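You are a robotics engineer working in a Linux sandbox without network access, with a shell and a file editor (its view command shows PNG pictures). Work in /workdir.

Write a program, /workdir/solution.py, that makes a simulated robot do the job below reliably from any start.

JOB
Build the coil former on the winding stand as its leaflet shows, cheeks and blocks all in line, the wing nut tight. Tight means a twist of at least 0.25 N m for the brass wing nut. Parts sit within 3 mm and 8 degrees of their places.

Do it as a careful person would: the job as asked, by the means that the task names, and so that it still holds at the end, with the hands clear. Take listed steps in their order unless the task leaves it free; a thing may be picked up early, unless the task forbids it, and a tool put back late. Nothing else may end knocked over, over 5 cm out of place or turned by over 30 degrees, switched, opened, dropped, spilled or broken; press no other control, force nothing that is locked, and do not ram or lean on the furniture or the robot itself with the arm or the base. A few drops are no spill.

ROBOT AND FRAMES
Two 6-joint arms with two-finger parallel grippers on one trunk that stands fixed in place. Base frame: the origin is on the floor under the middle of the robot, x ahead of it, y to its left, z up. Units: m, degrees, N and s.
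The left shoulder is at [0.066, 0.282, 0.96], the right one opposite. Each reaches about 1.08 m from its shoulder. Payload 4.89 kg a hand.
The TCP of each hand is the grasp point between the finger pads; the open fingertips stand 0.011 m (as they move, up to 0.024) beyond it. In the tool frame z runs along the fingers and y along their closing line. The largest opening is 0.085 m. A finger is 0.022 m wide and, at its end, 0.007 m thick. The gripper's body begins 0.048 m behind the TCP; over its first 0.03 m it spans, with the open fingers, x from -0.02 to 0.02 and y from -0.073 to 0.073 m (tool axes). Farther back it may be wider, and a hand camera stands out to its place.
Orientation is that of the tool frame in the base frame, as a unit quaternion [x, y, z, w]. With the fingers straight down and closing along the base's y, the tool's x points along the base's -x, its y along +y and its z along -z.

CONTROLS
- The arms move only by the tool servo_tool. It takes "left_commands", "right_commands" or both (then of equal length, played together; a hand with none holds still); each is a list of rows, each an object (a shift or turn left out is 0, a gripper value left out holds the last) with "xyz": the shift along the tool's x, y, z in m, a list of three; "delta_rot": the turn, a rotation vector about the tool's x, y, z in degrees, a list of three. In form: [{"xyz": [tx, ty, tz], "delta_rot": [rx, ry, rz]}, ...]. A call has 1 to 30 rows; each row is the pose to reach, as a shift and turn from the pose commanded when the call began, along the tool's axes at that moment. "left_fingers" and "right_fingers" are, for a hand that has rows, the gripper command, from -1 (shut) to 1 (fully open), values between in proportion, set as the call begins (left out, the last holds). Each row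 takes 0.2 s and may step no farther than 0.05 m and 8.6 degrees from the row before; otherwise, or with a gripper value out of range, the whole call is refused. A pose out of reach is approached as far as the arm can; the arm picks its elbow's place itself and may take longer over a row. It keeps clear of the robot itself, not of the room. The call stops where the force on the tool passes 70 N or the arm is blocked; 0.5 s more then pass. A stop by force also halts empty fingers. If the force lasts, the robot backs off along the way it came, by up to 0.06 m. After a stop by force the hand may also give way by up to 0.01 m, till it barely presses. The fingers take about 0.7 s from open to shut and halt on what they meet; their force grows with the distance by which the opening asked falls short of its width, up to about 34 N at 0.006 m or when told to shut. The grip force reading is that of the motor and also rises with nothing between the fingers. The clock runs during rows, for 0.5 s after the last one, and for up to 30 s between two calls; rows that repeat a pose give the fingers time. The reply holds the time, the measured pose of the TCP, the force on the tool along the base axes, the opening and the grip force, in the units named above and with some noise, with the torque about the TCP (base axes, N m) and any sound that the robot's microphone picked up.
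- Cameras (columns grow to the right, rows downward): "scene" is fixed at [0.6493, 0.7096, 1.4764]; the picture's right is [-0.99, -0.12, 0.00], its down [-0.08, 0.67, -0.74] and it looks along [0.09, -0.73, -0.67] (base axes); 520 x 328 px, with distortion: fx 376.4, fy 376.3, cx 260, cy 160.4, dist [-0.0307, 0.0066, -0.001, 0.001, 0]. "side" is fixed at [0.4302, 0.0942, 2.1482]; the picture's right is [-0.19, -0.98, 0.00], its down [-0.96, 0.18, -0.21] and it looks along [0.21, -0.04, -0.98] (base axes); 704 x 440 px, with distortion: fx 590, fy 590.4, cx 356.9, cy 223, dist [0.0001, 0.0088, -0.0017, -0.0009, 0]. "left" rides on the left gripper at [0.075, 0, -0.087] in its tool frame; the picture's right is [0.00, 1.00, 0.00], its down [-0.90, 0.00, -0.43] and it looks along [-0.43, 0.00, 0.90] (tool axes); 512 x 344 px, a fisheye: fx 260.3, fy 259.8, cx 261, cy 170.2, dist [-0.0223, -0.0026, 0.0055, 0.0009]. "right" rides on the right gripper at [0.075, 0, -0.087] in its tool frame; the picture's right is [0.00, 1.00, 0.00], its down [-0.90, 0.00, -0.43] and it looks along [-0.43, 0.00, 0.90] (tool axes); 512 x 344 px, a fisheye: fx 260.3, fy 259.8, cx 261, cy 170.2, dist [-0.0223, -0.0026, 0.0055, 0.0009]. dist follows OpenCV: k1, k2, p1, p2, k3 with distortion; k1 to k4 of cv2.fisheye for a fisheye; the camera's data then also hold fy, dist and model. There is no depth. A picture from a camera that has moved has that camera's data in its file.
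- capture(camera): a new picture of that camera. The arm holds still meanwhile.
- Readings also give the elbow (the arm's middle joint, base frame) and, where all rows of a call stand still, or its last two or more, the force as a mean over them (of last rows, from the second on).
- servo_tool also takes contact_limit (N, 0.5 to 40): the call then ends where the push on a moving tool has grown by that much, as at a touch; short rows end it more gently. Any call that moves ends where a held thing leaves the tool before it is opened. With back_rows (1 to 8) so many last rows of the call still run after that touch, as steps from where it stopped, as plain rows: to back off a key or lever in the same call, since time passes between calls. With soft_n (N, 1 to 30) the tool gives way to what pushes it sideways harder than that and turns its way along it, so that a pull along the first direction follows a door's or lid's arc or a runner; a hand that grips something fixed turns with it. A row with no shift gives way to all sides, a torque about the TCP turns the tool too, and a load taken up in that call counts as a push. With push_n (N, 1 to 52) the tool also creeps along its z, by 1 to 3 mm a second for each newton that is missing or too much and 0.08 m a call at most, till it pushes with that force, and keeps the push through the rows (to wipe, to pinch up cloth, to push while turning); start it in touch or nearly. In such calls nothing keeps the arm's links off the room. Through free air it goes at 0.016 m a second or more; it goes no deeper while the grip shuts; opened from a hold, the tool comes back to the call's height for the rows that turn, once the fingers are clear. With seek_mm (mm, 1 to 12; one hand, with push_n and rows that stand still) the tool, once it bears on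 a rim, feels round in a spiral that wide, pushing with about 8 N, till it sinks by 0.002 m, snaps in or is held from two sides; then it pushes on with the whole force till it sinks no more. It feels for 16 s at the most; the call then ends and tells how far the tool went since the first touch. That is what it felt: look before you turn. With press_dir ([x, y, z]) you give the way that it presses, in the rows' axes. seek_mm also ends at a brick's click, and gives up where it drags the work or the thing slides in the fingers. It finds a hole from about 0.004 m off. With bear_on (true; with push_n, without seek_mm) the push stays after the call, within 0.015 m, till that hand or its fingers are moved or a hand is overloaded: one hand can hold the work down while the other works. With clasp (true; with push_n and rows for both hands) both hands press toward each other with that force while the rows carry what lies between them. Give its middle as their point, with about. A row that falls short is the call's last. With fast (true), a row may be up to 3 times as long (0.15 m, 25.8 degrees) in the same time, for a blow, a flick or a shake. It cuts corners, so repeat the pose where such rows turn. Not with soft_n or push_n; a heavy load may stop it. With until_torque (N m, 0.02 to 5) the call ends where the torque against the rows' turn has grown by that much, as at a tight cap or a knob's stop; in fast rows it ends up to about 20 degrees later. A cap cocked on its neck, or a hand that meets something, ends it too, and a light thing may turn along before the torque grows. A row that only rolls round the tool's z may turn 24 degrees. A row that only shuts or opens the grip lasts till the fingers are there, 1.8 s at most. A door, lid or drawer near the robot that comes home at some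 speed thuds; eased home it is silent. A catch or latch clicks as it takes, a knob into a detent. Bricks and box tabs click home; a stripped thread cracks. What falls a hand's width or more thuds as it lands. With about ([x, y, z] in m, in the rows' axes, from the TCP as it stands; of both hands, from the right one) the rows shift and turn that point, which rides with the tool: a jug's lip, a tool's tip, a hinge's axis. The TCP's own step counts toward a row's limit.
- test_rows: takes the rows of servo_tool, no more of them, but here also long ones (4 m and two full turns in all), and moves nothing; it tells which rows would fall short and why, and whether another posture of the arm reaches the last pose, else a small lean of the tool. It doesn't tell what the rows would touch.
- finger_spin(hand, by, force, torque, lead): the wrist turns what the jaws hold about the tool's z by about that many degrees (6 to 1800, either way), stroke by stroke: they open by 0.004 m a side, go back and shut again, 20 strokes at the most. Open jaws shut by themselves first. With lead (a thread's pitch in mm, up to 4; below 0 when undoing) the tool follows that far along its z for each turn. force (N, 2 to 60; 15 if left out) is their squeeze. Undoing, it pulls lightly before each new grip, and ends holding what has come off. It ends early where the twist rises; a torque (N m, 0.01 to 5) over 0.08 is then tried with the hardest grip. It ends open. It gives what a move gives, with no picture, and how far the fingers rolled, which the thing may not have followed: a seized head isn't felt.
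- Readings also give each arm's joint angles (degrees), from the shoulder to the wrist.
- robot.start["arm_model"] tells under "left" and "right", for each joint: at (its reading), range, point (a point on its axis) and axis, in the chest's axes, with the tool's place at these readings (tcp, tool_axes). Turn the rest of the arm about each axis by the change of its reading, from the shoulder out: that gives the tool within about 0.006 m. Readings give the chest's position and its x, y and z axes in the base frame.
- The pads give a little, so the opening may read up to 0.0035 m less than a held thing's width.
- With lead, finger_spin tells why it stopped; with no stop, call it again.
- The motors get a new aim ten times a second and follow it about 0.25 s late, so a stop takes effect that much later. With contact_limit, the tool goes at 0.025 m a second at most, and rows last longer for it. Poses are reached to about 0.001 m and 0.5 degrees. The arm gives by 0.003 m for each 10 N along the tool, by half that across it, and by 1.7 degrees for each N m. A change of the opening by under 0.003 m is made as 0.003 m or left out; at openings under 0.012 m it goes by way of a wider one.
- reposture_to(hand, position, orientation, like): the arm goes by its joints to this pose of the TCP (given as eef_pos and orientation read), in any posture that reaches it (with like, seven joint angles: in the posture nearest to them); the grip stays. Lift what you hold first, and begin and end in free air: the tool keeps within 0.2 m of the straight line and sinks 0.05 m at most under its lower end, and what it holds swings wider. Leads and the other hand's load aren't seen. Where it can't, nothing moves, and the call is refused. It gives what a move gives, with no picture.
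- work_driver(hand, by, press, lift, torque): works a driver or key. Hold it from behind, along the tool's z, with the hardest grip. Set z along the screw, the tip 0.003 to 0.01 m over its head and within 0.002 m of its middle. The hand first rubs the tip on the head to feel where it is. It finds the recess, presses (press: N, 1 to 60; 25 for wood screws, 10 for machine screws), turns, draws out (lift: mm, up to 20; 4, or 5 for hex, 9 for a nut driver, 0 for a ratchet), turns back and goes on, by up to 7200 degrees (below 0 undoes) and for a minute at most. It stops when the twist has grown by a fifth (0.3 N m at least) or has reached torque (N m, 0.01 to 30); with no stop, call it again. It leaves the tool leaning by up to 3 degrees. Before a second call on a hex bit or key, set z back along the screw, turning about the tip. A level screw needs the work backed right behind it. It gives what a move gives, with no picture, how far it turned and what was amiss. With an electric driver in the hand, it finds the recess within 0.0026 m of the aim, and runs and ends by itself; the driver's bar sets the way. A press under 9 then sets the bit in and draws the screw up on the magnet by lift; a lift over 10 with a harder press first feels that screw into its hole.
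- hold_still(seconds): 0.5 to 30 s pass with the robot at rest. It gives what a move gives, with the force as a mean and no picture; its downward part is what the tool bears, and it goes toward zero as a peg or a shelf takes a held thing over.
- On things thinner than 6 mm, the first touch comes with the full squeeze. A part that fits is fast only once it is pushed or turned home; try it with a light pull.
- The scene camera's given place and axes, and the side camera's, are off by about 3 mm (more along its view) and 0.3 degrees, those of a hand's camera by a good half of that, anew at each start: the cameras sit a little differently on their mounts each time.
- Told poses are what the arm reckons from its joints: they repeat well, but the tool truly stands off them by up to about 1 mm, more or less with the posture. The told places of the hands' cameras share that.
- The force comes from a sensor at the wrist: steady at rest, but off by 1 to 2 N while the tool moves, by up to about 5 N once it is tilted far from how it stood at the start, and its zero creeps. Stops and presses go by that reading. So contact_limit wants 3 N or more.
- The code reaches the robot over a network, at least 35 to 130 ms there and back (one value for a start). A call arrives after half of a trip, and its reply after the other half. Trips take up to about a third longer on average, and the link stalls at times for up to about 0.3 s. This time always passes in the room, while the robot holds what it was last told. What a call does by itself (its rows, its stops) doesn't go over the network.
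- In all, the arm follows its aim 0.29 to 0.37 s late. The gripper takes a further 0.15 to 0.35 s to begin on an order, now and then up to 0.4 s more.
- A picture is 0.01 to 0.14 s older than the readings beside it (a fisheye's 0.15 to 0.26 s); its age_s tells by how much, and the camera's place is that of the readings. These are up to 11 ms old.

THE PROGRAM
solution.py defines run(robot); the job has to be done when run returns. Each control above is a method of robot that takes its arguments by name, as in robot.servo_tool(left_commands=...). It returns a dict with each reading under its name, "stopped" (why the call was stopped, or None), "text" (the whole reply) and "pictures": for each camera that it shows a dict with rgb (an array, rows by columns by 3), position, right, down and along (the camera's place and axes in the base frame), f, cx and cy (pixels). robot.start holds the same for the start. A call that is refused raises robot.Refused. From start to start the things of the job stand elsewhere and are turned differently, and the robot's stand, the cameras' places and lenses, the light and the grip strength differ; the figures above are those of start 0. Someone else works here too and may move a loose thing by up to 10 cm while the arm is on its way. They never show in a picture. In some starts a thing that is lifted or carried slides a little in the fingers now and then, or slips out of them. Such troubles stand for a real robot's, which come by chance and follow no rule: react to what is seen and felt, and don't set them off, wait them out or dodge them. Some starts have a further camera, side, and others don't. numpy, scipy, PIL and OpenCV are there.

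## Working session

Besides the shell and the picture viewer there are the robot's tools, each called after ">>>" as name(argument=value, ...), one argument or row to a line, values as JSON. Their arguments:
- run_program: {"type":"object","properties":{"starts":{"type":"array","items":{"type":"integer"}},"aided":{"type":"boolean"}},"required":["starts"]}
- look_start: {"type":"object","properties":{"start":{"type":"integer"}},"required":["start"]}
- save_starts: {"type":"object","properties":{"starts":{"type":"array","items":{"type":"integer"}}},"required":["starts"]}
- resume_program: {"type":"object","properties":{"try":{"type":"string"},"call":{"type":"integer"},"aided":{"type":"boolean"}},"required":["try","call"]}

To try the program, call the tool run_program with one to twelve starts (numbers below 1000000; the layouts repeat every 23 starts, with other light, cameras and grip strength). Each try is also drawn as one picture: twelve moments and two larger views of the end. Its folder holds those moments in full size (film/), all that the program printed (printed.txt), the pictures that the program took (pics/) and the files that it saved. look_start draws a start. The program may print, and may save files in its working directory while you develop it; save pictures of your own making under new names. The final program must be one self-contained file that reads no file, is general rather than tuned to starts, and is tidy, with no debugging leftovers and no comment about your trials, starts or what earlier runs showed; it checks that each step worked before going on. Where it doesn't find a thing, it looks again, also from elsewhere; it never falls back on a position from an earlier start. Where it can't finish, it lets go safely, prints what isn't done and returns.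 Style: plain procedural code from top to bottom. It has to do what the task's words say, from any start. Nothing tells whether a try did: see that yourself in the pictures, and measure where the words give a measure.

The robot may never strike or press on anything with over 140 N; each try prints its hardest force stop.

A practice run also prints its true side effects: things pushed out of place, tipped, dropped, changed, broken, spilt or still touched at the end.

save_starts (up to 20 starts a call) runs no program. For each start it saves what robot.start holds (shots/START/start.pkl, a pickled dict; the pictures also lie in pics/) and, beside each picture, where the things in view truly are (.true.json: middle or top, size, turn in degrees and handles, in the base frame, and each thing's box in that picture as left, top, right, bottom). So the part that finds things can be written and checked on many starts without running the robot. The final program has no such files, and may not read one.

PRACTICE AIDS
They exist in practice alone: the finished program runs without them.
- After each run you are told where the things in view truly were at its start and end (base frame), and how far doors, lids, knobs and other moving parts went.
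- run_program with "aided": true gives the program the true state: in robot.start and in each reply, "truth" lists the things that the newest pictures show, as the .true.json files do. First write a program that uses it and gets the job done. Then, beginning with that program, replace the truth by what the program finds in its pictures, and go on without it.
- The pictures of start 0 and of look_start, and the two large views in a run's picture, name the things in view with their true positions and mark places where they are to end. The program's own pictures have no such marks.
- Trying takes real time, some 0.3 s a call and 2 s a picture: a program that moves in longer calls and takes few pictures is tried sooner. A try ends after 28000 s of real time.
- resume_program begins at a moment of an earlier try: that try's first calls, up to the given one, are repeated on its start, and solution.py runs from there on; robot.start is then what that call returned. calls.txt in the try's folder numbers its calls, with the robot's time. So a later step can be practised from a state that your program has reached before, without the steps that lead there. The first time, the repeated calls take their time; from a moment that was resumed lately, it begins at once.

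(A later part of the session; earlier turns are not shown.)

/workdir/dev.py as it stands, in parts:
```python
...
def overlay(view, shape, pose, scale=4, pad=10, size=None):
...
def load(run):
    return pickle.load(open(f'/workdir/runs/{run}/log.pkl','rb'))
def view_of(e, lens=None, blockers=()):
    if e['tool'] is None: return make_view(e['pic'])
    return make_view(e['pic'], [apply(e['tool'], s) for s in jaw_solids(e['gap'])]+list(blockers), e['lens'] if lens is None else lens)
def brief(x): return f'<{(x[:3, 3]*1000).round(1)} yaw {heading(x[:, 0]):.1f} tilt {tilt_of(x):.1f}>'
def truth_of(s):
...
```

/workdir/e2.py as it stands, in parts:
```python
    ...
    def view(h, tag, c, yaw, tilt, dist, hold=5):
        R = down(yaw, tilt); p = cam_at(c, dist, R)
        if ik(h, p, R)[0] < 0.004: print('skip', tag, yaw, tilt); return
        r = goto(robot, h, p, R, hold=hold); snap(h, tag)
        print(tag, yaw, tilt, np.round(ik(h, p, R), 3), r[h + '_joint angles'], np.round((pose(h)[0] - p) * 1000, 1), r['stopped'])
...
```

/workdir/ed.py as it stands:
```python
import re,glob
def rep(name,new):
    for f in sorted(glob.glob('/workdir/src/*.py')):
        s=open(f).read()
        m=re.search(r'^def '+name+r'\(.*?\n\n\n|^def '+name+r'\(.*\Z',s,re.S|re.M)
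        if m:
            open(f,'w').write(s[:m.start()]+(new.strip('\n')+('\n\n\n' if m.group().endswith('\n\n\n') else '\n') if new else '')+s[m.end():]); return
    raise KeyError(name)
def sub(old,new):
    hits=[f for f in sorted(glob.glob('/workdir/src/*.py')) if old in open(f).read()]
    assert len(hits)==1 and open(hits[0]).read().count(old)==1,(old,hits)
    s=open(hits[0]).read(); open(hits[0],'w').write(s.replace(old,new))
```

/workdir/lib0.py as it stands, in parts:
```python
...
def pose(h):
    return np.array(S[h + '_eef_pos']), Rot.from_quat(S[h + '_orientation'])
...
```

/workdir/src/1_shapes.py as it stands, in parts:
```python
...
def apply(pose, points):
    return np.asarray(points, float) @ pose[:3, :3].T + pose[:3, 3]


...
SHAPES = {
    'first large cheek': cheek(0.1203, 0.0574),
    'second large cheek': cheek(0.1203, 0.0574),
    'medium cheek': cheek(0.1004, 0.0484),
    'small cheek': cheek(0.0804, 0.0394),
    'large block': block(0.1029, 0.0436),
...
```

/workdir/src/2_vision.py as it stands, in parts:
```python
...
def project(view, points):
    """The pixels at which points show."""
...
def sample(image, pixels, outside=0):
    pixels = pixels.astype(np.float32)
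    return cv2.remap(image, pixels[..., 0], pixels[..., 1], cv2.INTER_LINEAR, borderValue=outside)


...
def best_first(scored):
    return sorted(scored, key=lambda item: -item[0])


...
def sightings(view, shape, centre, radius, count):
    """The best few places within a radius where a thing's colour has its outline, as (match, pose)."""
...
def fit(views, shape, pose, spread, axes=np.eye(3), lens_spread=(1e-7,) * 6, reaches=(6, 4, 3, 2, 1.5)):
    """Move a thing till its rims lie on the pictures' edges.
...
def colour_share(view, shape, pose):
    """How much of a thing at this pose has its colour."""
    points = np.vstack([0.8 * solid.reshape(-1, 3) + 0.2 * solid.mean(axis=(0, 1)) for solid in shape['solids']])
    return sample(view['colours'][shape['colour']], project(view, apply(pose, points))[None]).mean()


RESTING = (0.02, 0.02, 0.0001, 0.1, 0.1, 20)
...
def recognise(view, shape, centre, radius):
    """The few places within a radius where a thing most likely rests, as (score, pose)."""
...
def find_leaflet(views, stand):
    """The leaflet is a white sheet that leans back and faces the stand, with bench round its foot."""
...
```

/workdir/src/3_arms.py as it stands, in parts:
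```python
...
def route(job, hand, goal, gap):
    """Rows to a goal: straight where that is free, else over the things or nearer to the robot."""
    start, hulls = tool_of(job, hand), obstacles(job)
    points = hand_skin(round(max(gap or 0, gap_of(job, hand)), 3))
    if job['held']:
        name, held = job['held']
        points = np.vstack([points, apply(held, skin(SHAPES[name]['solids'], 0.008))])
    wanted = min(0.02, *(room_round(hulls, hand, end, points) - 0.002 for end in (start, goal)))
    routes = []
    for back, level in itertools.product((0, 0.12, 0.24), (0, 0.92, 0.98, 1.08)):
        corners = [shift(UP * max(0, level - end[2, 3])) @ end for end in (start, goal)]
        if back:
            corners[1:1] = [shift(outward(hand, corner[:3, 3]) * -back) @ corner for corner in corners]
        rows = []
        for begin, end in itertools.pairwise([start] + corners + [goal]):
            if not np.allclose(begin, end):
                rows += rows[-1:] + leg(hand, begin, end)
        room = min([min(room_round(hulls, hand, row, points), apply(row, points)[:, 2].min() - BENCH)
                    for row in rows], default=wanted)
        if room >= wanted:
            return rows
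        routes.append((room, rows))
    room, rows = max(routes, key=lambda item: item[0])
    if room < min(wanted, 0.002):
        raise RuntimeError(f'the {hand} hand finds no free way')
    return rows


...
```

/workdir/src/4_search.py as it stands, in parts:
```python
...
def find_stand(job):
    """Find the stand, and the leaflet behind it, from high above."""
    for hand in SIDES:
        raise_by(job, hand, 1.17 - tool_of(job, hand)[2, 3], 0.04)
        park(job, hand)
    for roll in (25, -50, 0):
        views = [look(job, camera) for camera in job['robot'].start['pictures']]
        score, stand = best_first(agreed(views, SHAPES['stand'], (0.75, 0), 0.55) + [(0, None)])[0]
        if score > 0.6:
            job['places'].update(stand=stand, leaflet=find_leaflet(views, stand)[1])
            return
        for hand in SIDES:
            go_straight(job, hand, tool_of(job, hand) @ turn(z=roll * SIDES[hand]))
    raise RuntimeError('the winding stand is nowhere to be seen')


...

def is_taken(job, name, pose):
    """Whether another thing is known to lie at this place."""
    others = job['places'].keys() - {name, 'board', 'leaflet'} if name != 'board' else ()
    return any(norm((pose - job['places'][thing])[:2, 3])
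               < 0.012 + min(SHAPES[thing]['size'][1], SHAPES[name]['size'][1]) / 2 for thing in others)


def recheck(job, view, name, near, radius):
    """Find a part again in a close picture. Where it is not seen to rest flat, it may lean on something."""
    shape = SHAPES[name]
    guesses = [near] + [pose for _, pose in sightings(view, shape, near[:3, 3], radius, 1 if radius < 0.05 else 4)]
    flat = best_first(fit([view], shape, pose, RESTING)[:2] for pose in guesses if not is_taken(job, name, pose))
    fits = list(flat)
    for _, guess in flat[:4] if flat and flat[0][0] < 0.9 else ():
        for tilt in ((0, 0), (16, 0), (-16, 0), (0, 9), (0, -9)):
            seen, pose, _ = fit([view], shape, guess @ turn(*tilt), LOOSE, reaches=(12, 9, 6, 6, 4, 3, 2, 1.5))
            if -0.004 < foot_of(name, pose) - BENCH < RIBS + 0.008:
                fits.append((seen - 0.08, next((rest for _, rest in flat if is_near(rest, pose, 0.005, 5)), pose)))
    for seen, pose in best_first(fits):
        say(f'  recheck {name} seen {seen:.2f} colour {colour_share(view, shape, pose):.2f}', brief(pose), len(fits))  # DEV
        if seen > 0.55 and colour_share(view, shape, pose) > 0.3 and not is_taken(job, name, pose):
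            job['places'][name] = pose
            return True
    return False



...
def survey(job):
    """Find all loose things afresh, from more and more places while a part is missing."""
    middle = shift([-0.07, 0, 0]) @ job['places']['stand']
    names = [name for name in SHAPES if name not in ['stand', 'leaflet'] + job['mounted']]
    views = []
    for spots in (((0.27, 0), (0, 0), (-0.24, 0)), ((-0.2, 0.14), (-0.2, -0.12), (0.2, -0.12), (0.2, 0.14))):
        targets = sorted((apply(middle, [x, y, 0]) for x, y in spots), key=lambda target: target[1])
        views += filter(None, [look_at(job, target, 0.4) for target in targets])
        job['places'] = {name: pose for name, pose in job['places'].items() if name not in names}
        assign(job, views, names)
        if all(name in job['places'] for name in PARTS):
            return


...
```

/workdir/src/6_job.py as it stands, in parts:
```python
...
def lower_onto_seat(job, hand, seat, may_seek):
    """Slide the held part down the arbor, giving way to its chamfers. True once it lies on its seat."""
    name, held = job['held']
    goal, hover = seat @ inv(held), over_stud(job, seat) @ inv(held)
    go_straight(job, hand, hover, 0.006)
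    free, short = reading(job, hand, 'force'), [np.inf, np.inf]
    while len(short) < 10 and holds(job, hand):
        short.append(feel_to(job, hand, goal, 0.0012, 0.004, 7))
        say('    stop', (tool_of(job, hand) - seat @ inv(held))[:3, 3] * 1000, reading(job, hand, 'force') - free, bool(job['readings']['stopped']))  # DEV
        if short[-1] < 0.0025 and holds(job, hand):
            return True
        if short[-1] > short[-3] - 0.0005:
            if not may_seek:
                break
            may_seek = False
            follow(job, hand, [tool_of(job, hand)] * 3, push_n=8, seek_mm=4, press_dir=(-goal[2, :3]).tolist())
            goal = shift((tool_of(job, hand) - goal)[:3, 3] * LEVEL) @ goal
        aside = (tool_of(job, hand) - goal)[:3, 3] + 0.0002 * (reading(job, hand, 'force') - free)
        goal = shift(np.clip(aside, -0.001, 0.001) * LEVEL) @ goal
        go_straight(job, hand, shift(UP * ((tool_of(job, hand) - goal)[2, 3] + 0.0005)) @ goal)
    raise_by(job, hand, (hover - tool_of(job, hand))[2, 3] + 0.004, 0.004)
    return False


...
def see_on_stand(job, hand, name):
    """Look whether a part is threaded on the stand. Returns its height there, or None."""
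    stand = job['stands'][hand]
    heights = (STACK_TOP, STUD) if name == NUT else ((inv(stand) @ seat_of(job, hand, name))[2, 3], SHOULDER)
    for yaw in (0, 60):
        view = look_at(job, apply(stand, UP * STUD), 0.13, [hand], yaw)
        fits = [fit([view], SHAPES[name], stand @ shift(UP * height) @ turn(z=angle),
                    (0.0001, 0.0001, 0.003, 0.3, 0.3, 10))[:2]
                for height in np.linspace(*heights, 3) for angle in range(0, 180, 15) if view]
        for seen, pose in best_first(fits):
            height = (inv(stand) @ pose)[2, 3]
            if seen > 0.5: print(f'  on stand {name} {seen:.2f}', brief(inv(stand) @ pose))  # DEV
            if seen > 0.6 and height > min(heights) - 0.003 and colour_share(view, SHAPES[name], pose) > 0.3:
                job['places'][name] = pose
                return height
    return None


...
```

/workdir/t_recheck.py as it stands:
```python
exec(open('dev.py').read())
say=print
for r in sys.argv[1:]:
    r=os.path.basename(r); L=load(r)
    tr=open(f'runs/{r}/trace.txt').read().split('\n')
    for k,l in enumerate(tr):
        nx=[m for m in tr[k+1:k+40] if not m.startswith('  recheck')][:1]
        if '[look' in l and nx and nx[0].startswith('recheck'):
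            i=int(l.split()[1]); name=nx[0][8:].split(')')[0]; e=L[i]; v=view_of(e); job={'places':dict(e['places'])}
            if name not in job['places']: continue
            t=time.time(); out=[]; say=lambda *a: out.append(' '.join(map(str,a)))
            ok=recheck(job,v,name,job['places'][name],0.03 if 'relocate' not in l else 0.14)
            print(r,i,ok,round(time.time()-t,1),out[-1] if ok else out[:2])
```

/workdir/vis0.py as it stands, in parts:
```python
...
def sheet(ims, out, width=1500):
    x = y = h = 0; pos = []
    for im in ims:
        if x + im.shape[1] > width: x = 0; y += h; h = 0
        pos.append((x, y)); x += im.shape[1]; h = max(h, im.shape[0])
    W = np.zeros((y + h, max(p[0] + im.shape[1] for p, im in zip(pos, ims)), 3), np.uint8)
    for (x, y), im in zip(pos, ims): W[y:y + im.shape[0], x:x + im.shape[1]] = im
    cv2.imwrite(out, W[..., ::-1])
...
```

View /workdir/start0/pics/000_side.png

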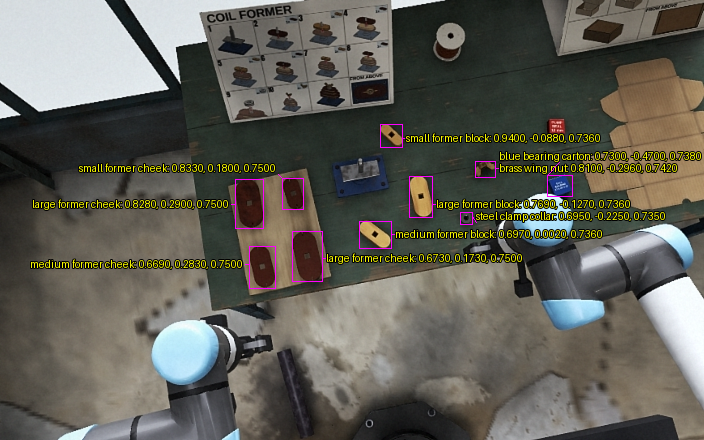

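```bash
cd /workdir && grep -v '^best_grip' runs/016_start8/trace.txt | tail -30 | cut -c1-260; echo; for s in 2 9; do grep -v '^best_grip' runs/016_start$s/trace.txt | grep -n -B8 -A4 '70 N\|passed\|force on' | cut -c1-300 | head -50; done
```

```text
   [call 271] t 643.2 left 4 [0.8508, -0.01, 0.8938] F [-0.6, 0.3, 2.7] T [0.31, -0.08, 0.09] gap 0.04 38.1 j7 103.0 
   [call 272] t 650.0 left 30 [0.8501, -0.0101, 0.858] F [-2.2, -0.2, 5.5] T [0.37, -0.09, 0.11] gap 0.04 38.6 j7 102.8 
   [call 273] t 651.3 left 3 [0.8503, -0.0099, 0.8577] F [-2.7, 0.2, 10.6] T [0.16, -0.14, 0.12] gap 0.04 39.5 j7 102.7 
feel_to(left) @273 -> -0.0008
    stop [-0.1 -0.  -0.8] [-2.1 -0.1  7.9] False
   [call 274] t 653.9 left 3 [0.8502, -0.0098, 0.8579] F [-1.1, 0.0, 3.1] T [0.34, -0.15, 0.14] gap 0.0536 0.1 j7 102.6 
set_gap(left) @274 -> 0.0536
   [call 275] t 655.6 left 5 [0.8502, -0.0095, 0.9094] F [-0.9, -0.1, 2.8] T [0.32, -0.1, 0.1] gap 0.0536 0.1 j7 102.7 
deliver(left) @275 -> True
mount(small cheek) @275 -> None
best_drag(collar) @275 -> [right, <[1041.  -317.7  783.1] yaw 180.0 tilt 140.0>, [-0.1  0.   0. ]]
   [call 276] t 661.7 left 20 [0.519, 0.3267, 1.1718] F [1.5, 1.7, 0.1] T [-0.17, 0.19, -0.17] gap 0.0853 0.1 j7 -42.2 
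   [call 277] t 667.5 right 20 [1.0417, -0.3186, 0.824] F [1.0, -1.0, -0.3] T [0.1, 0.08, 0.07] gap 0.0853 0.2 j7 -1.6 
   [look 56 call 278] right ['mount', 'f', 'drag']
  recheck collar seen 0.80 colour 0.70 <[1049.3 -315.4  730. ] yaw 15.0 tilt 0.0> 8
recheck(collar) @278 -> True
   [call 279] t 669.2 right 2 [1.0472, -0.3154, 0.7893] F [1.1, -1.3, -0.6] T [0.15, 0.06, 0.1] gap 0.0853 0.0 j7 -1.9 
   [call 280] t 671.5 right 3 [1.0472, -0.3155, 0.7894] F [1.3, -1.4, -0.5] T [0.16, 0.08, 0.12] gap 0.0 31.5 j7 -1.9 
set_gap(right) @280 -> 0.0000
   [call 281] t 677.1 right 30 [1.0473, -0.3155, 0.7654] F [1.3, -1.2, -0.6] T [0.13, -0.01, 0.09] gap 0.0 31.3 j7 -1.9 stopped in row 25 (right hand): the force on the tool changed by as much as was asked; the commanded pose now lies on the row's line, as far
feel_to(right) @281 -> -0.0039
   [call 282] t 682.1 right 21 [0.9832, -0.2689, 0.7635] F [3.5, -2.8, 7.2] T [0.14, -0.07, 0.09] gap 0.0 28.5 j7 1.1 
   [call 283] t 683.8 right 5 [0.9828, -0.2681, 0.799] F [1.1, -1.6, -0.9] T [0.18, 0.04, 0.12] gap 0.0 31.0 j7 1.2 
   [call 284] t 686.3 right 4 [0.9484, -0.2736, 0.8858] F [0.7, -0.4, -0.6] T [0.07, 0.07, -0.01] gap 0.0853 0.0 j7 0.2 
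   [look 57 call 285] right ['f', 'relocate', 'look_at']
  recheck collar seen 0.85 colour 1.00 <[1071.8 -245.7  746.7] yaw 7.8 tilt 87.2> 24
recheck(collar) @285 -> True
relocate(collar) @285 -> None
drag(collar) @285 -> None
best_drag(collar) @285 -> None

56-   [call 67] t 153.2 left 30 [0.8402, 0.0555, 0.9191] F [-0.3, 0.3, -0.5] T [-0.01, 0.0, -0.02] gap 0.0581 42.1 j7 68.8 
57-   [call 68] t 155.2 left 7 [0.851, 0.0408, 0.9121] F [0.0, 0.4, -0.7] T [-0.01, 0.06, 0.01] gap 0.0581 42.0 j7 104.1 
58-   [look 24 call 69] left ['deliver', 'f', 'inspect_grip']
59-  first large cheek left lean -10: seen 0.96 0.96 change [-0.   0.6 -0. ] [ 0.  -0.2 -0. ] y [0.2]
60-inspect_grip(left) @69 -> True
61-   [call 70] t 156.8 left 4 [0.8503, 0.0399, 0.8914] F [-0.1, 0.1, -0.6] T [0.03, 0.01, 0.01] gap 0.0581 41.7 j7 104.1 
62-   [call 71] t 163.4 left 30 [0.8507, 0.0401, 0.8558] F [-0.1, 0.0, -1.0] T [0.06, 0.04, 0.03] gap 0.0581 41.5 j7 104.1 
63-   [call 72] t 170.1 left 30 [0.8505, 0.04, 0.82] F [-0.2, 0.1, -0.7] T [0.04, 0.03, 0.02] gap 0.0581 41.7 j7 104.1 
64:   [call 73] t 174.6 left 18 [0.8506, 0.04, 0.8024] F [0.5, 0.2, 0.3] T [-0.01, 0.13, -0.02] gap 0.0581 42.1 j7 104.5 stopped in row 18 (left hand): the force on the tool changed by as much as was asked; the commanded pose now lies on the row's line, as far along as the tool got
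65-feel_to(left) @73 -> -0.0002
66-    stop [-0.3 -0.1 -0.2] [0.6 0.1 0.9] True
67-   [call 74] t 176.4 left 3 [0.8507, 0.04, 0.8024] F [0.1, 0.3, 0.1] T [-0.01, 0.08, 0.0] gap 0.0729 0.1 j7 104.5 
68-set_gap(left) @74 -> 0.0729
--
105-inspect_grip(right) @99 -> True
106-   [call 100] t 243.9 right 1 [0.8494, 0.0019, 0.921] F [1.5, -1.2, 0.2] T [0.1, 0.18, 0.03] gap 0.044 40.9 j7 103.6 
107-   [look 29 call 101] right ['deliver', 'f', 'inspect_grip']
108-  large block right lean -32: seen 0.97 0.97 change [ 0.4 -0.1  0.2] [0.  0.1 0. ] y [0.6]
109-inspect_grip(right) @101 -> True
110-   [call 102] t 245.4 right 4 [0.8495, 0.0021, 0.902] F [1.5, -1.3, 0.7] T [0.08, 0.17, 0.05] gap 0.044 40.3 j7 103.5 
111-   [call 103] t 252.1 right 30 [0.8496, 0.002, 0.866] F [1.4, -1.0, -0.3] T [0.12, 0.17, 0.04] gap 0.044 40.2 j7 103.5 
112-   [call 104] t 258.9 right 30 [0.8496, 0.0015, 0.8312] F [3.1, 0.7, 0.5] T [0.15, 0.17, 0.01] gap 0.044 40.9 j7 102.9 
113:   [call 105] t 262.6 right 14 [0.8495, 0.0017, 0.8169] F [1.6, -1.1, 2.4] T [0.15, 0.1, 0.01] gap 0.044 40.9 j7 103.6 stopped in row 14 (right hand): the force on the tool changed by as much as was asked; the commanded pose now lies on the row's line, as far along as the tool got
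114-feel_to(right) @105 -> -0.0011
115-    stop [ 0.2 -0.  -1.1] [0.1 0.2 1.7] True
116-   [call 106] t 264.2 right 3 [0.8495, 0.0018, 0.8169] F [1.4, -1.4, 1.3] T [0.07, 0.15, 0.02] gap 0.0581 0.1 j7 103.6 
117-set_gap(right) @106 -> 0.0581
--
148-pick(second large cheek) @126 -> left
149-   [call 127] t 313.7 left 18 [0.8505, 0.0149, 0.905] F [0.4, 0.0, -1.5] T [0.02, 0.22, -0.01] gap 0.0581 41.5 j7 100.5 
150-   [look 33 call 128] left ['deliver', 'f', 'inspect_grip']
151-  second large cheek left lean -40: seen 0.98 0.98 change [0.4 0.2 0.3] [-0.1  0.1  0.1] y [0.3]
152-inspect_grip(left) @128 -> True
153-   [call 129] t 315.3 left 4 [0.851, 0.0155, 0.8839] F [-0.1, 0.7, -1.3] T [-0.03, 0.13, 0.05] gap 0.0581 41.7 j7 100.5 
154-   [call 130] t 321.9 left 30 [0.8505, 0.0154, 0.8479] F [-0.6, -0.2, -1.7] T [-0.01, 0.17, 0.06] gap 0.0581 41.2 j7 100.5 
155-   [call 131] t 328.6 left 30 [0.8507, 0.0152, 0.8143] F [-1.5, -1.9, 0.4] T [-0.04, 0.2, -0.02] gap 0.0581 40.9 j7 101.1 
156:   [call 132] t 329.9 left 3 [0.8507, 0.0152, 0.8135] F [-0.2, 0.5, 0.0] T [-0.07, 0.2, -0.01] gap 0.0581 41.6 j7 100.5 stopped in row 3 (left hand): the force on the tool changed by as much as was asked; the commanded pose now lies on the row's line, as far along as the tool got
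157-feel_to(left) @132 -> 0.0002
158-    stop [-0.   0.   0.2] [-0.1 -0.2  1.3] True
159-   [call 133] t 331.6 left 3 [0.8507, 0.0152, 0.8134] F [0.5, 0.6, -1.1] T [-0.04, 0.21, -0.01] gap 0.0721 0.0 j7 100.5 
160-set_gap(left) @133 -> 0.0721
--
165-   [call 135] t 340.6 left 20 [0.5198, 0.3286, 1.1713] F [0.7, 0.0, -0.9] T [0.07, 0.13, -0.04] gap 0.0853 0.1 j7 -43.1 
166-   [call 136] t 344.3 right 15 [0.9007, -0.3971, 0.8289] F [0.8, -0.4, 0.4] T [0.05, 0.11, 0.01] gap 0.0853 0.1 j7 -7.9 
167-   [look 34 call 137] right ['mount', 'f', 'drag']
168-  recheck medium block seen 0.97 colour 1.00 <[ 896.2 -392.4  730. ] yaw 14.0 tilt 0.0> 3
169-recheck(medium block) @137 -> True
170-   [call 138] t 345.5 right 2 [0.8974, -0.3986, 0.7914] F [0.6, -1.1, 0.7] T [0.15, 0.09, 0.01] gap 0.0853 0.1 j7 -7.5 
171-   [call 139] t 347.8 right 3 [0.8975, -0.3986, 0.7915] F [0.2, -0.9, 0.4] T [0.12, 0.04, 0.02] gap 0.0 33.7 j7 -7.5 
172-set_gap(right) @139 -> 0.0000
52-   [call 66] t 144.9 left 3 [0.924, 0.071, 0.7553] F [2.9, 1.7, 0.4] T [-0.18, 0.34, -0.27] gap 0.058 25.1 j7 148.1 
53-set_gap(left) @66 -> 0.0580
54-pick(first large cheek) @67 -> left
55-   [call 68] t 149.9 left 13 [0.8493, -0.052, 0.9024] F [3.7, 0.0, 0.1] T [0.11, 0.39, -0.35] gap 0.058 24.9 j7 106.7 
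56-   [look 25 call 69] left ['deliver', 'f', 'inspect_grip']
57-  first large cheek left lean -46: seen 0.99 0.99 change [0.1 0.3 0.1] [ 0.1 -0.6 -0.2] y [-0.1]
58-inspect_grip(left) @69 -> True
59-   [call 70] t 151.6 left 4 [0.8507, -0.0513, 0.8809] F [3.7, 1.1, 0.7] T [0.05, 0.38, -0.36] gap 0.058 24.7 j7 106.6 
60:   [call 71] t 158.4 left 30 [0.8501, -0.051, 0.8497] F [3.3, 0.7, -0.1] T [-0.01, 0.34, -0.32] gap 0.058 24.0 j7 106.5 stopped in row 30 (left hand): the force on the tool changed by as much as was asked; the commanded pose now lies on the row's line, as far along as the tool got
61-feel_to(left) @71 -> 0.0569
62-    stop [-0.2  0.6 56.9] [-0.4 -0.4 -0.8] True
63-   [call 72] t 159.3 left 1 [0.8505, -0.0513, 0.85] F [3.0, 1.0, 0.6] T [0.04, 0.34, -0.32] gap 0.058 25.0 j7 106.5 
64:   [call 73] t 161.2 left 30 [0.8503, -0.0509, 0.8492] F [3.5, 0.9, 0.3] T [0.02, 0.36, -0.34] gap 0.058 24.6 j7 106.1 stopped in row 6 (left hand): the force on the tool changed by as much as was asked; the commanded pose now lies on the row's line, as far along as the tool got
65-feel_to(left) @73 -> 0.0564
66-    stop [ 0.   0.7 56.4] [-0.2 -0.2 -0.4] True
67-   [call 74] t 162.1 left 1 [0.8502, -0.0512, 0.8496] F [3.6, 3.4, 1.2] T [0.0, 0.35, -0.3] gap 0.058 24.7 j7 106.2 
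68:   [call 75] t 164.6 left 30 [0.8499, -0.0512, 0.8412] F [3.7, 0.6, 1.9] T [0.11, 0.38, -0.23] gap 0.058 24.6 j7 106.4 stopped in row 9 (left hand): the force on the tool changed by as much as was asked; the commanded pose now lies on the row's line, as far along as the tool got
69-feel_to(left) @75 -> 0.0484
70-    stop [-0.4  0.4 48.4] [ 0.  -0.5  1.2] True
71-   [call 76] t 165.5 left 1 [0.85, -0.0511, 0.8411] F [0.7, 2.1, -0.4] T [0.15, 0.39, -0.33] gap 0.058 24.5 j7 106.4 
72:   [call 77] t 167.3 left 30 [0.85, -0.0511, 0.8409] F [4.3, 0.1, 1.0] T [0.13, 0.36, -0.23] gap 0.058 24.9 j7 106.5 stopped in row 6 (left hand): the force on the tool changed by as much as was asked; the commanded pose now lies on the row's line, as far along as the tool got
73-feel_to(left) @77 -> 0.0481
74-    stop [-0.3  0.5 48.1] [ 0.6 -1.   0.3] True
75-   [call 78] t 168.2 left 1 [0.85, -0.0511, 0.8409] F [3.8, 0.4, 1.2] T [0.09, 0.36, -0.3] gap 0.058 25.0 j7 106.5 
76:   [call 79] t 170.0 left 30 [0.85, -0.051, 0.8408] F [3.2, 0.1, 1.4] T [0.09, 0.32, -0.28] gap 0.058 24.3 j7 106.5 stopped in row 6 (left hand): the force on the tool changed by as much as was asked; the commanded pose now lies on the row's line, as far along as the tool got
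77-feel_to(left) @79 -> 0.0480
78-    stop [-0.3  0.6 48. ] [-0.5 -1.   0.7] True
79-   [call 80] t 173.1 left 12 [0.8502, -0.0522, 0.8844] F [4.2, 0.9, -0.2] T [-0.02, 0.44, -0.41] gap 0.058 24.4 j7 106.6 
80-   [call 81] t 174.1 left 1 [0.8509, -0.0514, 0.9016] F [3.8, 0.5, -0.2] T [0.01, 0.38, -0.38] gap 0.058 25.0 j7 106.5 
81-   [look 26 call 82] left ['deliver', 'f', 'inspect_grip']
82-  first large cheek left lean -46: seen 0.41 0.98 change [ 4.6  0.2 -4.4] [-0.1 12.4 -0.2] y [0.2]
83-inspect_grip(left) @82 -> True
84-   [call 83] t 175.6 left 2 [0.8495, -0.0541, 0.9023] F [2.2, 0.4, -0.2] T [0.01, 0.27, -0.18] gap 0.058 24.9 j7 106.9 
85-   [look 27 call 84] left ['deliver', 'f', 'inspect_grip']
86-  first large cheek left lean -34: seen 0.97 0.97 change [-0.1 -0.4 -0.1] [-0.  -0.   0.1] y [-0.2]
87-inspect_grip(left) @84 -> True
88-   [call 85] t 177.3 left 4 [0.8506, -0.0542, 0.8834] F [2.5, 0.5, 0.3] T [0.05, 0.32, -0.18] gap 0.058 24.8 j7 106.9 
89:   [call 86] t 184.2 left 30 [0.8502, -0.0539, 0.8517] F [2.2, 1.3, -0.4] T [-0.01, 0.4, -0.25] gap 0.058 24.2 j7 106.8 stopped in row 30 (left hand): the force on the tool changed by as much as was asked; the commanded pose now lies on the row's line, as far along as the tool got
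90-feel_to(left) @86 -> 0.0572
91-    stop [ 0.2  0.3 57.2] [-0.3  0.8 -0.7] True
92-   [call 87] t 185.2 left 1 [0.8503, -0.0541, 0.8527] F [2.7, 0.9, 0.0] T [-0.03, 0.33, -0.2] gap 0.058 24.5 j7 107.4 
93:   [call 88] t 187.0 left 30 [0.85, -0.054, 0.8519] F [2.6, 0.6, -0.1] T [-0.01, 0.33, -0.2] gap 0.058 24.9 j7 107.2 stopped in row 6 (left hand): the force on the tool changed by as much as was asked; the commanded pose now lies on the row's line, as far along as the tool got
94-feel_to(left) @88 -> 0.0574
95-    stop [ 0.   0.2 57.4] [ 0.1  0.1 -0.4] True
96-   [call 89] t 188.0 left 1 [0.8501, -0.0532, 0.8516] F [1.9, -0.1, 0.0] T [0.0, 0.36, -0.25] gap 0.058 25.1 j7 107.1 
97-   [call 90] t 194.7 left 30 [0.8499, -0.0536, 0.8167] F [2.9, 0.8, 0.1] T [0.0, 0.35, -0.21] gap 0.058 24.9 j7 107.2 
98:   [call 91] t 199.4 left 21 [0.85, -0.0537, 0.797] F [2.8, 0.8, 1.3] T [0.01, 0.35, -0.2] gap 0.058 25.0 j7 107.3 stopped in row 21 (left hand): the force on the tool changed by as much as was asked; the commanded pose now lies on the row's line, as far along as the tool got
99-feel_to(left) @91 -> 0.0025
100-    stop [0.  0.5 2.5] [0.3 0.3 1. ] True
101-   [call 92] t 201.2 left 3 [0.85, -0.0537, 0.7971] F [2.8, 0.9, 0.6] T [-0.02, 0.33, -0.2] gap 0.072 0.1 j7 107.3 
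```

```bash
cd /workdir && for s in 2 9; do grep -v '^best_grip' runs/016_start$s/trace.txt | grep -B6 -A3 'stopped in' | grep -v 'changed by as much' | grep -B4 -A2 'stopped in' | cut -c1-330 | head -20; done
cat > t.py <<'E'
exec(open('dev.py').read())
say=print
L=load('016_start8'); e=L[57]; v=view_of(e); job={'places':dict(e['places'])}
print({k:brief(p) for k,p in job['places'].items()})
shape=SHAPES['collar']; near=job['places']['collar']
for m,p in sightings(v,shape,near[:3,3],.14,4):
    s,q,_=fit([v],shape,p,RESTING); print(round(m,2),round(s,2),brief(q), colour_share(v,shape,q))
cv2.imwrite('v/a.png',cv2.resize(v['rgb'][...,::-1],None,fx=2,fy=2))
E
python3 t.py
```

```text
   [call 187] t 434.6 right 2 [0.8743, -0.4127, 0.8087] F [0.8, -0.3, 0.2] T [0.02, 0.11, 0.02] gap 0.0853 0.2 j7 -9.0 
   [call 188] t 436.7 right 3 [0.8743, -0.4126, 0.8083] F [0.3, -0.5, 0.2] T [0.07, 0.04, 0.01] gap 0.0 33.6 j7 -9.0 
set_gap(right) @188 -> 0.0000
feel_to(right) @189 -> 0.0002
   [call 190] t 444.0 right 11 [0.8504, -0.3913, 0.7887] F [0.5, -0.4, 1.4] T [0.1, 0.14, 0.01] gap 0.0 32.0 j7 -7.7 stops so far: 1, the hardest at 70 N stopped in row 11 (right hand): the force on the tool passed its limit at 70 N (the readings are from after the stop); the commanded pose is now the measured one
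   [call 191] t 445.7 right 5 [0.8499, -0.3914, 0.8287] F [0.4, -1.0, 0.0] T [0.13, 0.06, 0.01] gap 0.0 33.8 j7 -7.7 stops so far: 1, the hardest at 70 N
   [call 192] t 446.8 right 2 [0.8414, -0.3808, 0.8909] F [0.3, -1.1, 0.0] T [0.15, 0.03, 0.0] gap 0.0807 0.0 j7 -7.1 stops so far: 1, the hardest at 70 N
{'stand': '<[850.8 -39.1 730.5] yaw 90.0 tilt 0.0>', 'leaflet': '<[1012.2  -54.7  729.9] yaw -76.6 tilt 0.0>', 'board': '<[773.5 143.9 730. ] yaw 12.8 tilt 0.0>', 'blue carton': '<[ 729.9 -519.8  730. ] yaw 8.2 tilt 0.0>', 'wing nut': '<[ 662.5 -116.8  741.5] yaw -50.1 tilt 90.0>', 'collar': '<[ 984.7 -268.3  730. ] yaw 15.0 tilt 0.0>', 'red carton': '<[ 879.4 -547.8  730. ] yaw 78.5 tilt 0.0>', 'first large cheek': '<[850.4 -39.  780.2] yaw -90.1 tilt 0.4>', 'large block': '<[851.  -39.4 785.9] yaw 90.0 tilt 0.1>', 'second large cheek': '<[850.8 -39.2 798.3] yaw -89.9 tilt 0.1>', 'medium block': '<[850.5 -39.5 803.2] yaw -90.0 tilt 0.2>', 'medium cheek': '<[850.8 -40.1 814.9] yaw 89.9 tilt 0.5>', 'small block': '<[850.7 -39.3 821.1] yaw 89.9 tilt 0.3>', 'small cheek': '<[851.  -39.3 833.2] yaw -90.0 tilt 0.3>'}
0.66 0.84 <[ 987.7 -268.2  730. ] yaw 55.4 tilt 0.0> 0.99116707
0.34 0.37 <[1063.6 -244.2  730. ] yaw 29.8 tilt 0.0> 0.8682891
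0.32 0.17 <[1122.9 -238.2  730. ] yaw 15.8 tilt 0.0> 0.94918966
0.58 0.38 <[ 980.2 -265.9  743.8] yaw 81.6 tilt 90.0> 1.0
0.47 0.28 <[1055.2 -245.4  743.7] yaw 102.7 tilt 90.0> 0.9189078
0.43 0.71 <[1076.8 -240.5  743.7] yaw 10.1 tilt 90.0> 1.0
0.43 0.28 <[1037.4 -173.8  743.7] yaw 107.4 tilt 90.0> 0.80757743[ WARN:0@0.513] global loadsave.cpp:1063 imwrite_ Unsupported depth image for selected encoder is fallbacked to CV_8U.
```

View /workdir/v/a.png

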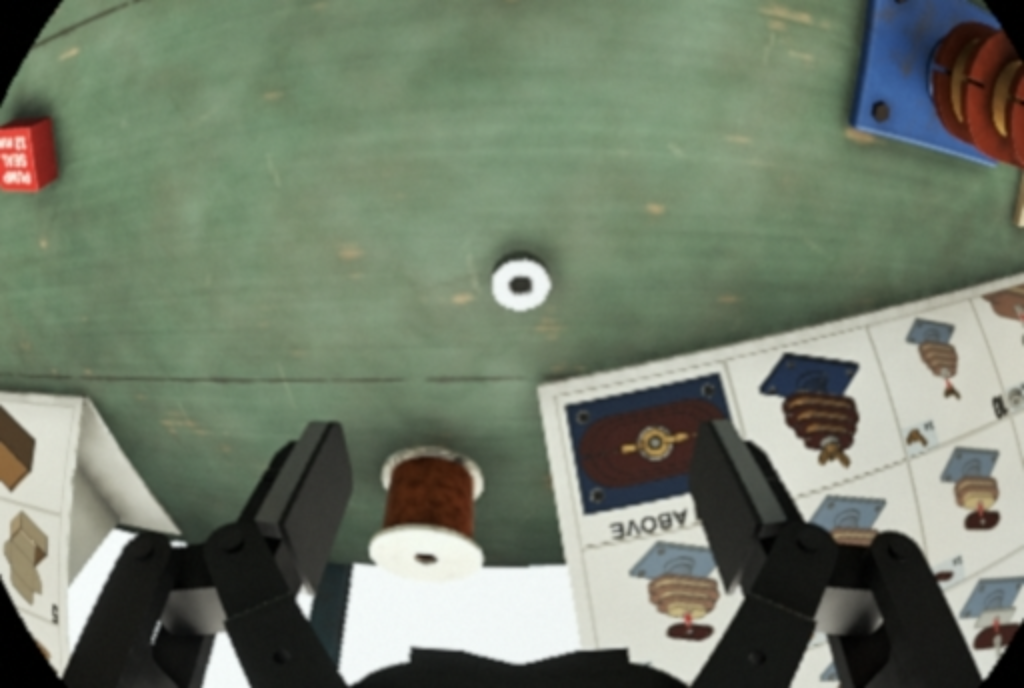

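```bash
cd /workdir && cat > t.py <<'E'
exec(open('dev.py').read())
say=print
L=load('016_start8'); S=[e for e in L if 'survey' in e['who']][:3]; F=[e for e in L if 'find_stand' in e['who']]
sheet([e['pic']['rgb'] for e in S+F],'v/a.png')
for run in sorted(os.listdir('runs')):
    if run<'014' or not os.path.exists(f'runs/{run}/log.pkl'): continue
    L=load(run); S=[e for e in L if 'survey' in e['who']][:3]; F=[e for e in L if 'find_stand' in e['who']]
    tr=truth_of(int(run.split('start')[1])); c=S[0]['places']['stand'][:3,3]
    for n in ('spool',):
        line=''
        for e in S+F:
            r=recognise(view_of(e),SHAPES[n],c,.58)
            line+=f" | {e['camera']} "+' '.join(f"{s:.2f}{'*' if norm((p[:3,3]-tr[n])[:2])<.02 else ''}" for s,p in r if s>.25)
        print(run,n,line,flush=True)
E
python3 t.py
```

```text
014_start15 spool  | right 0.95* 0.27 | left 0.26 | left 0.86* | scene 0.99* | right 0.47* 0.28 0.26 | left 0.41* 0.38 0.26 | side 0.99* 0.27
014_start20 spool  | left 0.27 | left 0.30 | left 0.96 0.28 0.25 | scene 0.99 | right 0.34 0.28 | left 0.31 0.26 | side 0.99 0.32
014_start3 spool  | left 0.97 | left  | left 0.27 | scene 0.98 0.29 | right 0.30 0.29 | left 0.83 | side 0.99 0.29
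014_start4 spool  | right 0.89* | right  | left 0.64 0.26 | scene 0.68* 0.43 0.29 | right 0.41* 0.31 0.31 | left 0.26 | side 0.99* 0.38 0.26
015_start15 spool  | right  | left 0.26 | left  | scene 0.99* | right 0.48* 0.30 0.28 | left 0.40* 0.38 0.26 | side 0.99* 0.28
015_start17 spool  | right  | right 0.28 | left 0.27 | scene 0.97* | right 0.58* 0.32 0.27 | left 0.69* 0.35 | side 0.99* 0.33
015_start20 spool  | left 0.36 | left  | left 0.98 | scene 0.99 | right 0.34 0.30 | left 0.31 0.31 | side 0.99 0.37
015_start3 spool  | left 0.98 | left  | left 0.39 0.28 | scene 0.98 0.28 | right 0.30 0.29 | left 0.81 0.26 | side 0.99 0.29
015_start4 spool  | right 0.29 | right  | left  | scene 0.68* 0.41 0.29 | right 0.42* 0.35 0.28 | left 0.41 0.33 | side 0.99* 0.37 0.26
015_start6 spool  | right 0.50* | left  | left  | scene 0.99* 0.30 | right 0.60* 0.26 0.25 | left 0.46* 0.36 | side 0.99* 0.29 0.27
016_start1 spool  | right  | left  | left  | scene 0.99* | right 0.51* 0.28 | left 0.49* 0.32 | side 0.97* 0.31
016_start2 spool  | right 0.68* 0.28 | left 0.28 | left 0.32 | scene 0.96* 0.35 0.29 | right 0.49* 0.36 0.27 | left 0.49* 0.29 | side 0.99* 0.29
016_start5 spool  | right  | left 0.26 | left  | scene 0.96* 0.38 | right 0.56* 0.31 0.26 | left 0.42* 0.29 | side 0.98* 0.33
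016_start7 spool  | right  | left  | left  | scene 0.50* 0.41 | right 0.55* | left 0.42* | side 0.99* 0.31
016_start8 spool  | right 0.41 | right  | left  | scene 0.99* | right 0.59* 0.29 0.27 | left 0.31 | side 0.99* 0.31
016_start9 spool  | right  | right 0.25 | left  | scene 0.98* 0.34 0.28 | right 0.55 | left 0.46* | side 0.99* 0.36
```

View /workdir/v/a.png

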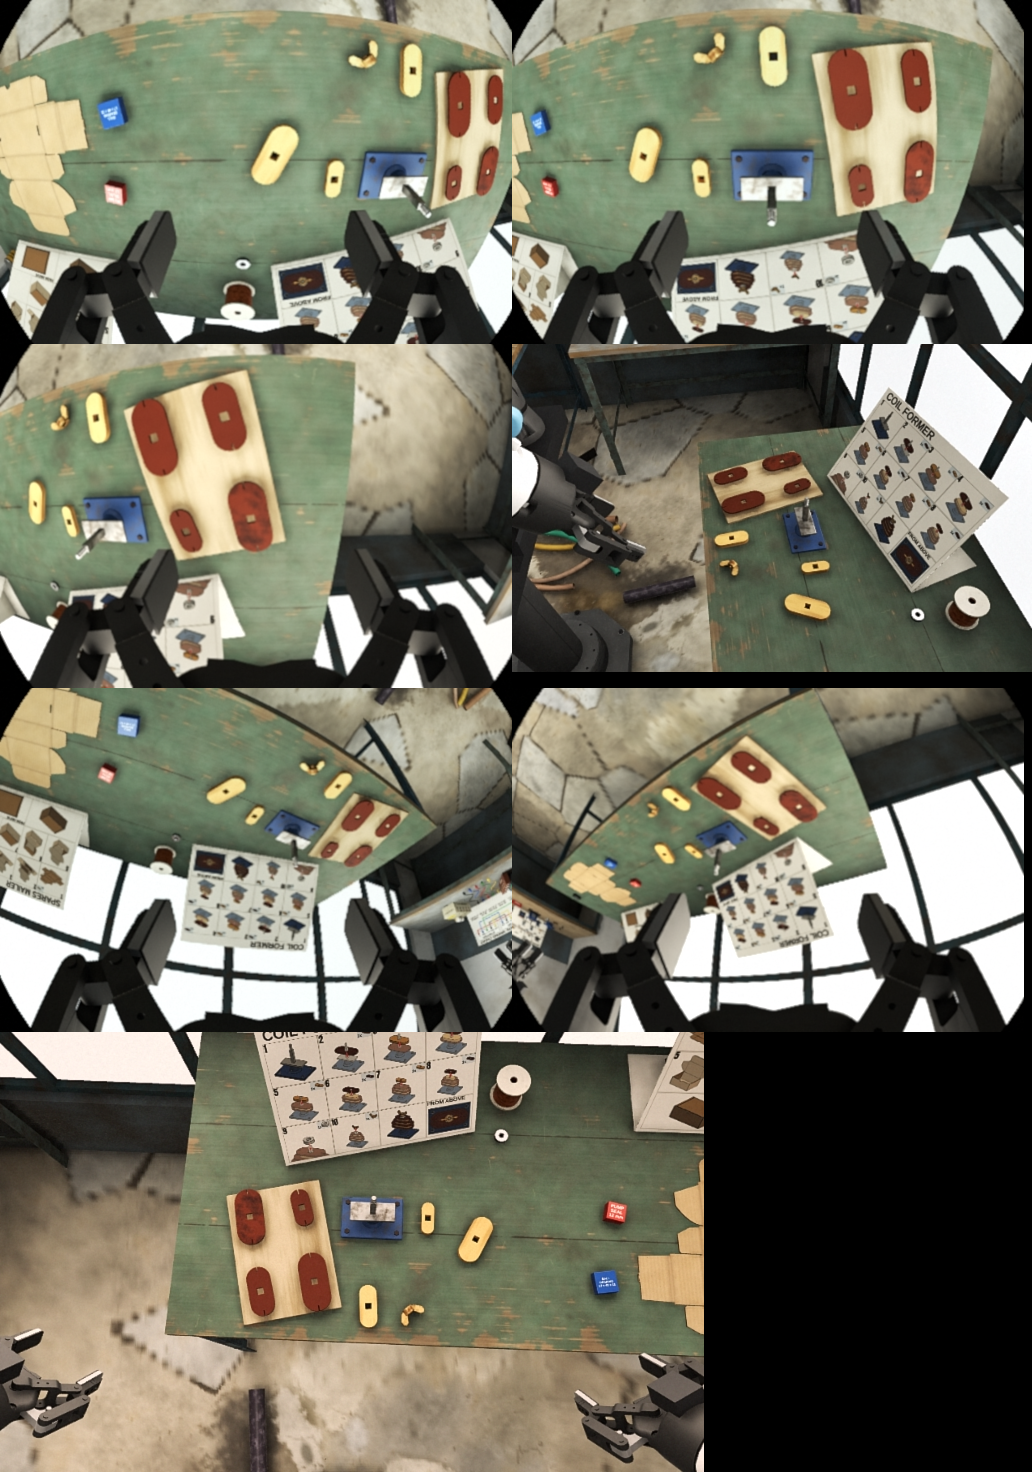

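```bash
cd /workdir && rm -rf src_v2 && cp -r src src_v2 && python3 t_recheck.py runs/015_* runs/016_* > /tmp/recheck_old.txt 2>&1; cat > e1.py <<'E'
from ed import *
rep('colour_share','''
def colour_share(view, shape, pose, scale=0.8):
    """How much of a thing at this pose has its colour; with a scale over 1, how much of what is round it."""
    points = np.vstack([scale * solid.reshape(-1, 3) + (1 - scale) * solid.mean(axis=(0, 1))
                        for solid in shape['solids']])
    return sample(view['colours'][shape['colour']], project(view, apply(pose, points))[None]).mean()
''')
rep('is_taken','''
def is_taken(job, name, pose):
    """Whether the leaflet stands over this place, or another thing is known to lie there."""
    along, behind, _ = apply(inv(job['places']['leaflet']), pose[:3, 3])
    if behind > -0.005 and abs(along) < 0.215 + behind / 4:
        return True
    others = job['places'].keys() - {name, 'board', 'leaflet'} if name != 'board' else ()
    return any(norm((pose - job['places'][thing])[:2, 3])
               < 0.012 + min(SHAPES[thing]['size'][1], SHAPES[name]['size'][1]) / 2 for thing in others)
''')
sub('''    for seen, pose in best_first(fits):
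        say(f'  recheck''','''    for seen, pose in sorted(fits, key=lambda item: 0.3 * colour_share(view, shape, item[1], 1.5) - item[0]):
        say(f'  recheck''')
sub('''colour {colour_share(view, shape, pose):.2f}',''','''colour {colour_share(view, shape, pose):.2f} round {colour_share(view, shape, pose, 1.5):.2f}',''')
sub('''            return True
    return False



def assign''','''            return True
    return False


def assign''')
sub('''"""Find the stand, and the leaflet behind it, from high above."""''','''"""Find the stand, and the tall things behind it, from high above."""''')
sub('''leaflet=find_leaflet(views, stand)[1])
''','''leaflet=find_leaflet(views, stand)[1])
            assign(job, views, ['spool'])
''')
sub("['stand', 'leaflet'] + job['mounted']","['stand', 'leaflet', 'spool'] + job['mounted']")
sub("(0, 0.92, 0.98, 1.08)","(0, 0.83, 0.92, 0.98, 1.08)")
E
python3 e1.py; python3 t_recheck.py runs/015_* runs/016_* > /tmp/recheck_new.txt 2>&1; wc -l /tmp/recheck_*.txt; python3 - <<'E'
import re
for a,b in zip(open('/tmp/recheck_old.txt'),open('/tmp/recheck_new.txt')):
    f=lambda s:re.sub(r' round [\d.]+','',re.sub(r'(True|False) [\d.]+',r'\1',s))
    if f(a)!=f(b): print(a[:200].rstrip()); print(b[:200].rstrip()); print()
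E
```

```text
  226 /tmp/recheck_new.txt
  226 /tmp/recheck_old.txt
  452 total
015_start3 34 True 0.1   recheck medium block seen 0.99 colour 1.00 <[942.8 137.  730. ] yaw 9.0 tilt 0.0> 3
015_start3 34 True 0.1   recheck medium block seen 0.99 colour 1.00 round 0.07 <[942.8 137.  730.2] yaw 9.0 tilt 0.2> 3

015_start4 35 True 0.3   recheck collar seen 0.80 colour 1.00 <[943.5 -12.4 735.4] yaw 51.5 tilt 2.8> 23
015_start4 35 True 0.3   recheck collar seen 0.80 colour 1.00 round 0.09 <[943.5 -12.4 735.4] yaw 51.5 tilt 2.8> 24

016_start2 39 True 0.1   recheck medium block seen 0.99 colour 1.00 <[ 882.6 -401.5  747.3] yaw 2.3 tilt 89.9> 5
016_start2 39 True 0.1   recheck medium block seen 0.99 colour 1.00 round 0.06 <[ 882.4 -401.5  747.3] yaw 2.3 tilt 90.0> 5

016_start2 54 True 0.1   recheck medium block seen 0.98 colour 1.00 <[ 846.3 -387.3  747.3] yaw 2.4 tilt 89.9> 3
016_start2 54 True 0.1   recheck medium block seen 0.98 colour 1.00 round 0.07 <[ 846.3 -387.3  747.3] yaw 2.4 tilt 90.0> 3

016_start8 57 True 0.4   recheck collar seen 0.85 colour 1.00 <[1071.8 -245.7  746.7] yaw 7.8 tilt 87.2> 24
016_start8 57 True 0.3   recheck collar seen 0.84 colour 0.99 round 0.16 <[ 987.7 -268.2  730. ] yaw 55.4 tilt 0.0> 14
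```

```bash
cd /workdir && grep collar /tmp/recheck_new.txt | cut -c1-150; cat > t.py <<'E'
exec(open('dev.py').read())
say=print
ims=[]
for run,i in (('015_start4',35),('015_start4',36),('016_start8',56),('016_start8',57)):
    L=load(run); e=L[i]; v=view_of(e); job={'places':dict(e['places'])}
    if 'collar' not in job['places']: continue
    print([t['centre'] for t in e['truth'] if 'collar' in t['name']])
    shape=SHAPES['collar']; near=job['places']['collar']
    recheck(job,v,'collar',near,.03); p=job['places']['collar']; ims.append(overlay(v,shape,p,size=330,pad=20))
    s,q=best_first(fit([v],shape,p,RESTING)[:2] for m,p in sightings(v,shape,near[:3,3],.03,1))[0]; print(s,brief(q)); ims.append(overlay(v,shape,q,size=330,pad=20))
sheet(ims,'v/a.png')
E
python3 t.py
```

```text
015_start15 39 True 0.0   recheck collar seen 0.93 colour 1.00 round 0.12 <[803.   -6.1 730. ] yaw 9.8 tilt 0.0> 3
015_start17 41 True 0.0   recheck collar seen 0.91 colour 1.00 round 0.00 <[740.7 -72.1 730. ] yaw 50.6 tilt 0.0> 3
015_start20 36 True 0.2   recheck collar seen 0.81 colour 1.00 round 0.00 <[768.3  47.2 730. ] yaw 9.9 tilt 0.0> 14
015_start3 46 True 0.0   recheck collar seen 0.97 colour 1.00 round 0.04 <[835.2 -82.2 730. ] yaw 64.4 tilt 0.0> 3
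015_start4 34 True 0.2   recheck collar seen 0.57 colour 0.59 round 0.12 <[918.  -38.6 730. ] yaw 49.4 tilt 0.0> 10
015_start4 35 True 0.3   recheck collar seen 0.80 colour 1.00 round 0.09 <[943.5 -12.4 735.4] yaw 51.5 tilt 2.8> 24
015_start4 36 True 0.0   recheck collar seen 0.95 colour 1.00 round 0.00 <[945.6 -13.6 730. ] yaw 24.8 tilt 0.0> 3
015_start6 37 True 0.2   recheck collar seen 0.86 colour 1.00 round 0.00 <[ 710.3 -166.6  730. ] yaw 79.2 tilt 0.0> 12
016_start1 54 False 0.1 ['  recheck collar seen 0.03 colour 0.00 round 0.00 <[ 744.1 -216.6  730. ] yaw 2.9 tilt 0.0> 4', '  recheck collar seen -0.03
016_start1 55 True 0.1   recheck collar seen 0.96 colour 1.00 round 0.00 <[ 672.3 -271.   730. ] yaw 6.3 tilt 0.0> 3
016_start1 56 True 0.0   recheck collar seen 0.97 colour 1.00 round 0.00 <[ 671.9 -271.3  730. ] yaw 22.4 tilt 0.0> 3
016_start1 58 True 0.0   recheck collar seen 0.95 colour 1.00 round 0.00 <[ 776.9 -126.4  730. ] yaw 74.0 tilt 0.0> 3
016_start8 56 True 0.2   recheck collar seen 0.80 colour 0.70 round 0.14 <[1049.3 -315.4  730. ] yaw 15.0 tilt 0.0> 8
016_start8 57 True 0.3   recheck collar seen 0.84 colour 0.99 round 0.16 <[ 987.7 -268.2  730. ] yaw 55.4 tilt 0.0> 14
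[[0.947, -0.013, 0.735]]
  recheck collar seen 0.81 colour 1.00 round 0.10 <[943.3 -12.3 735.5] yaw 14.1 tilt 2.8> 18
0.7114904233409881 <[946.2 -12.1 730. ] yaw 9.7 tilt 0.0>
[[0.947, -0.013, 0.735]]
  recheck collar seen 0.95 colour 1.00 round 0.00 <[945.6 -13.6 730. ] yaw 24.8 tilt 0.0> 3
0.9487523979131532 <[945.6 -13.6 730. ] yaw 24.8 tilt 0.0>
[[1.049, -0.316, 0.735]]
  recheck collar seen 0.80 colour 0.70 round 0.14 <[1049.3 -315.4  730. ] yaw 15.0 tilt 0.0> 8
0.8000988614906753 <[1049.3 -315.4  730. ] yaw 15.0 tilt 0.0>
[[0.987, -0.269, 0.735]]
  recheck collar seen 0.81 colour 0.99 round 0.16 <[ 988.  -268.1  730. ] yaw 18.0 tilt 0.0> 15
0.8117157533586238 <[ 987.7 -268.1  730. ] yaw 72.1 tilt 0.0>
```

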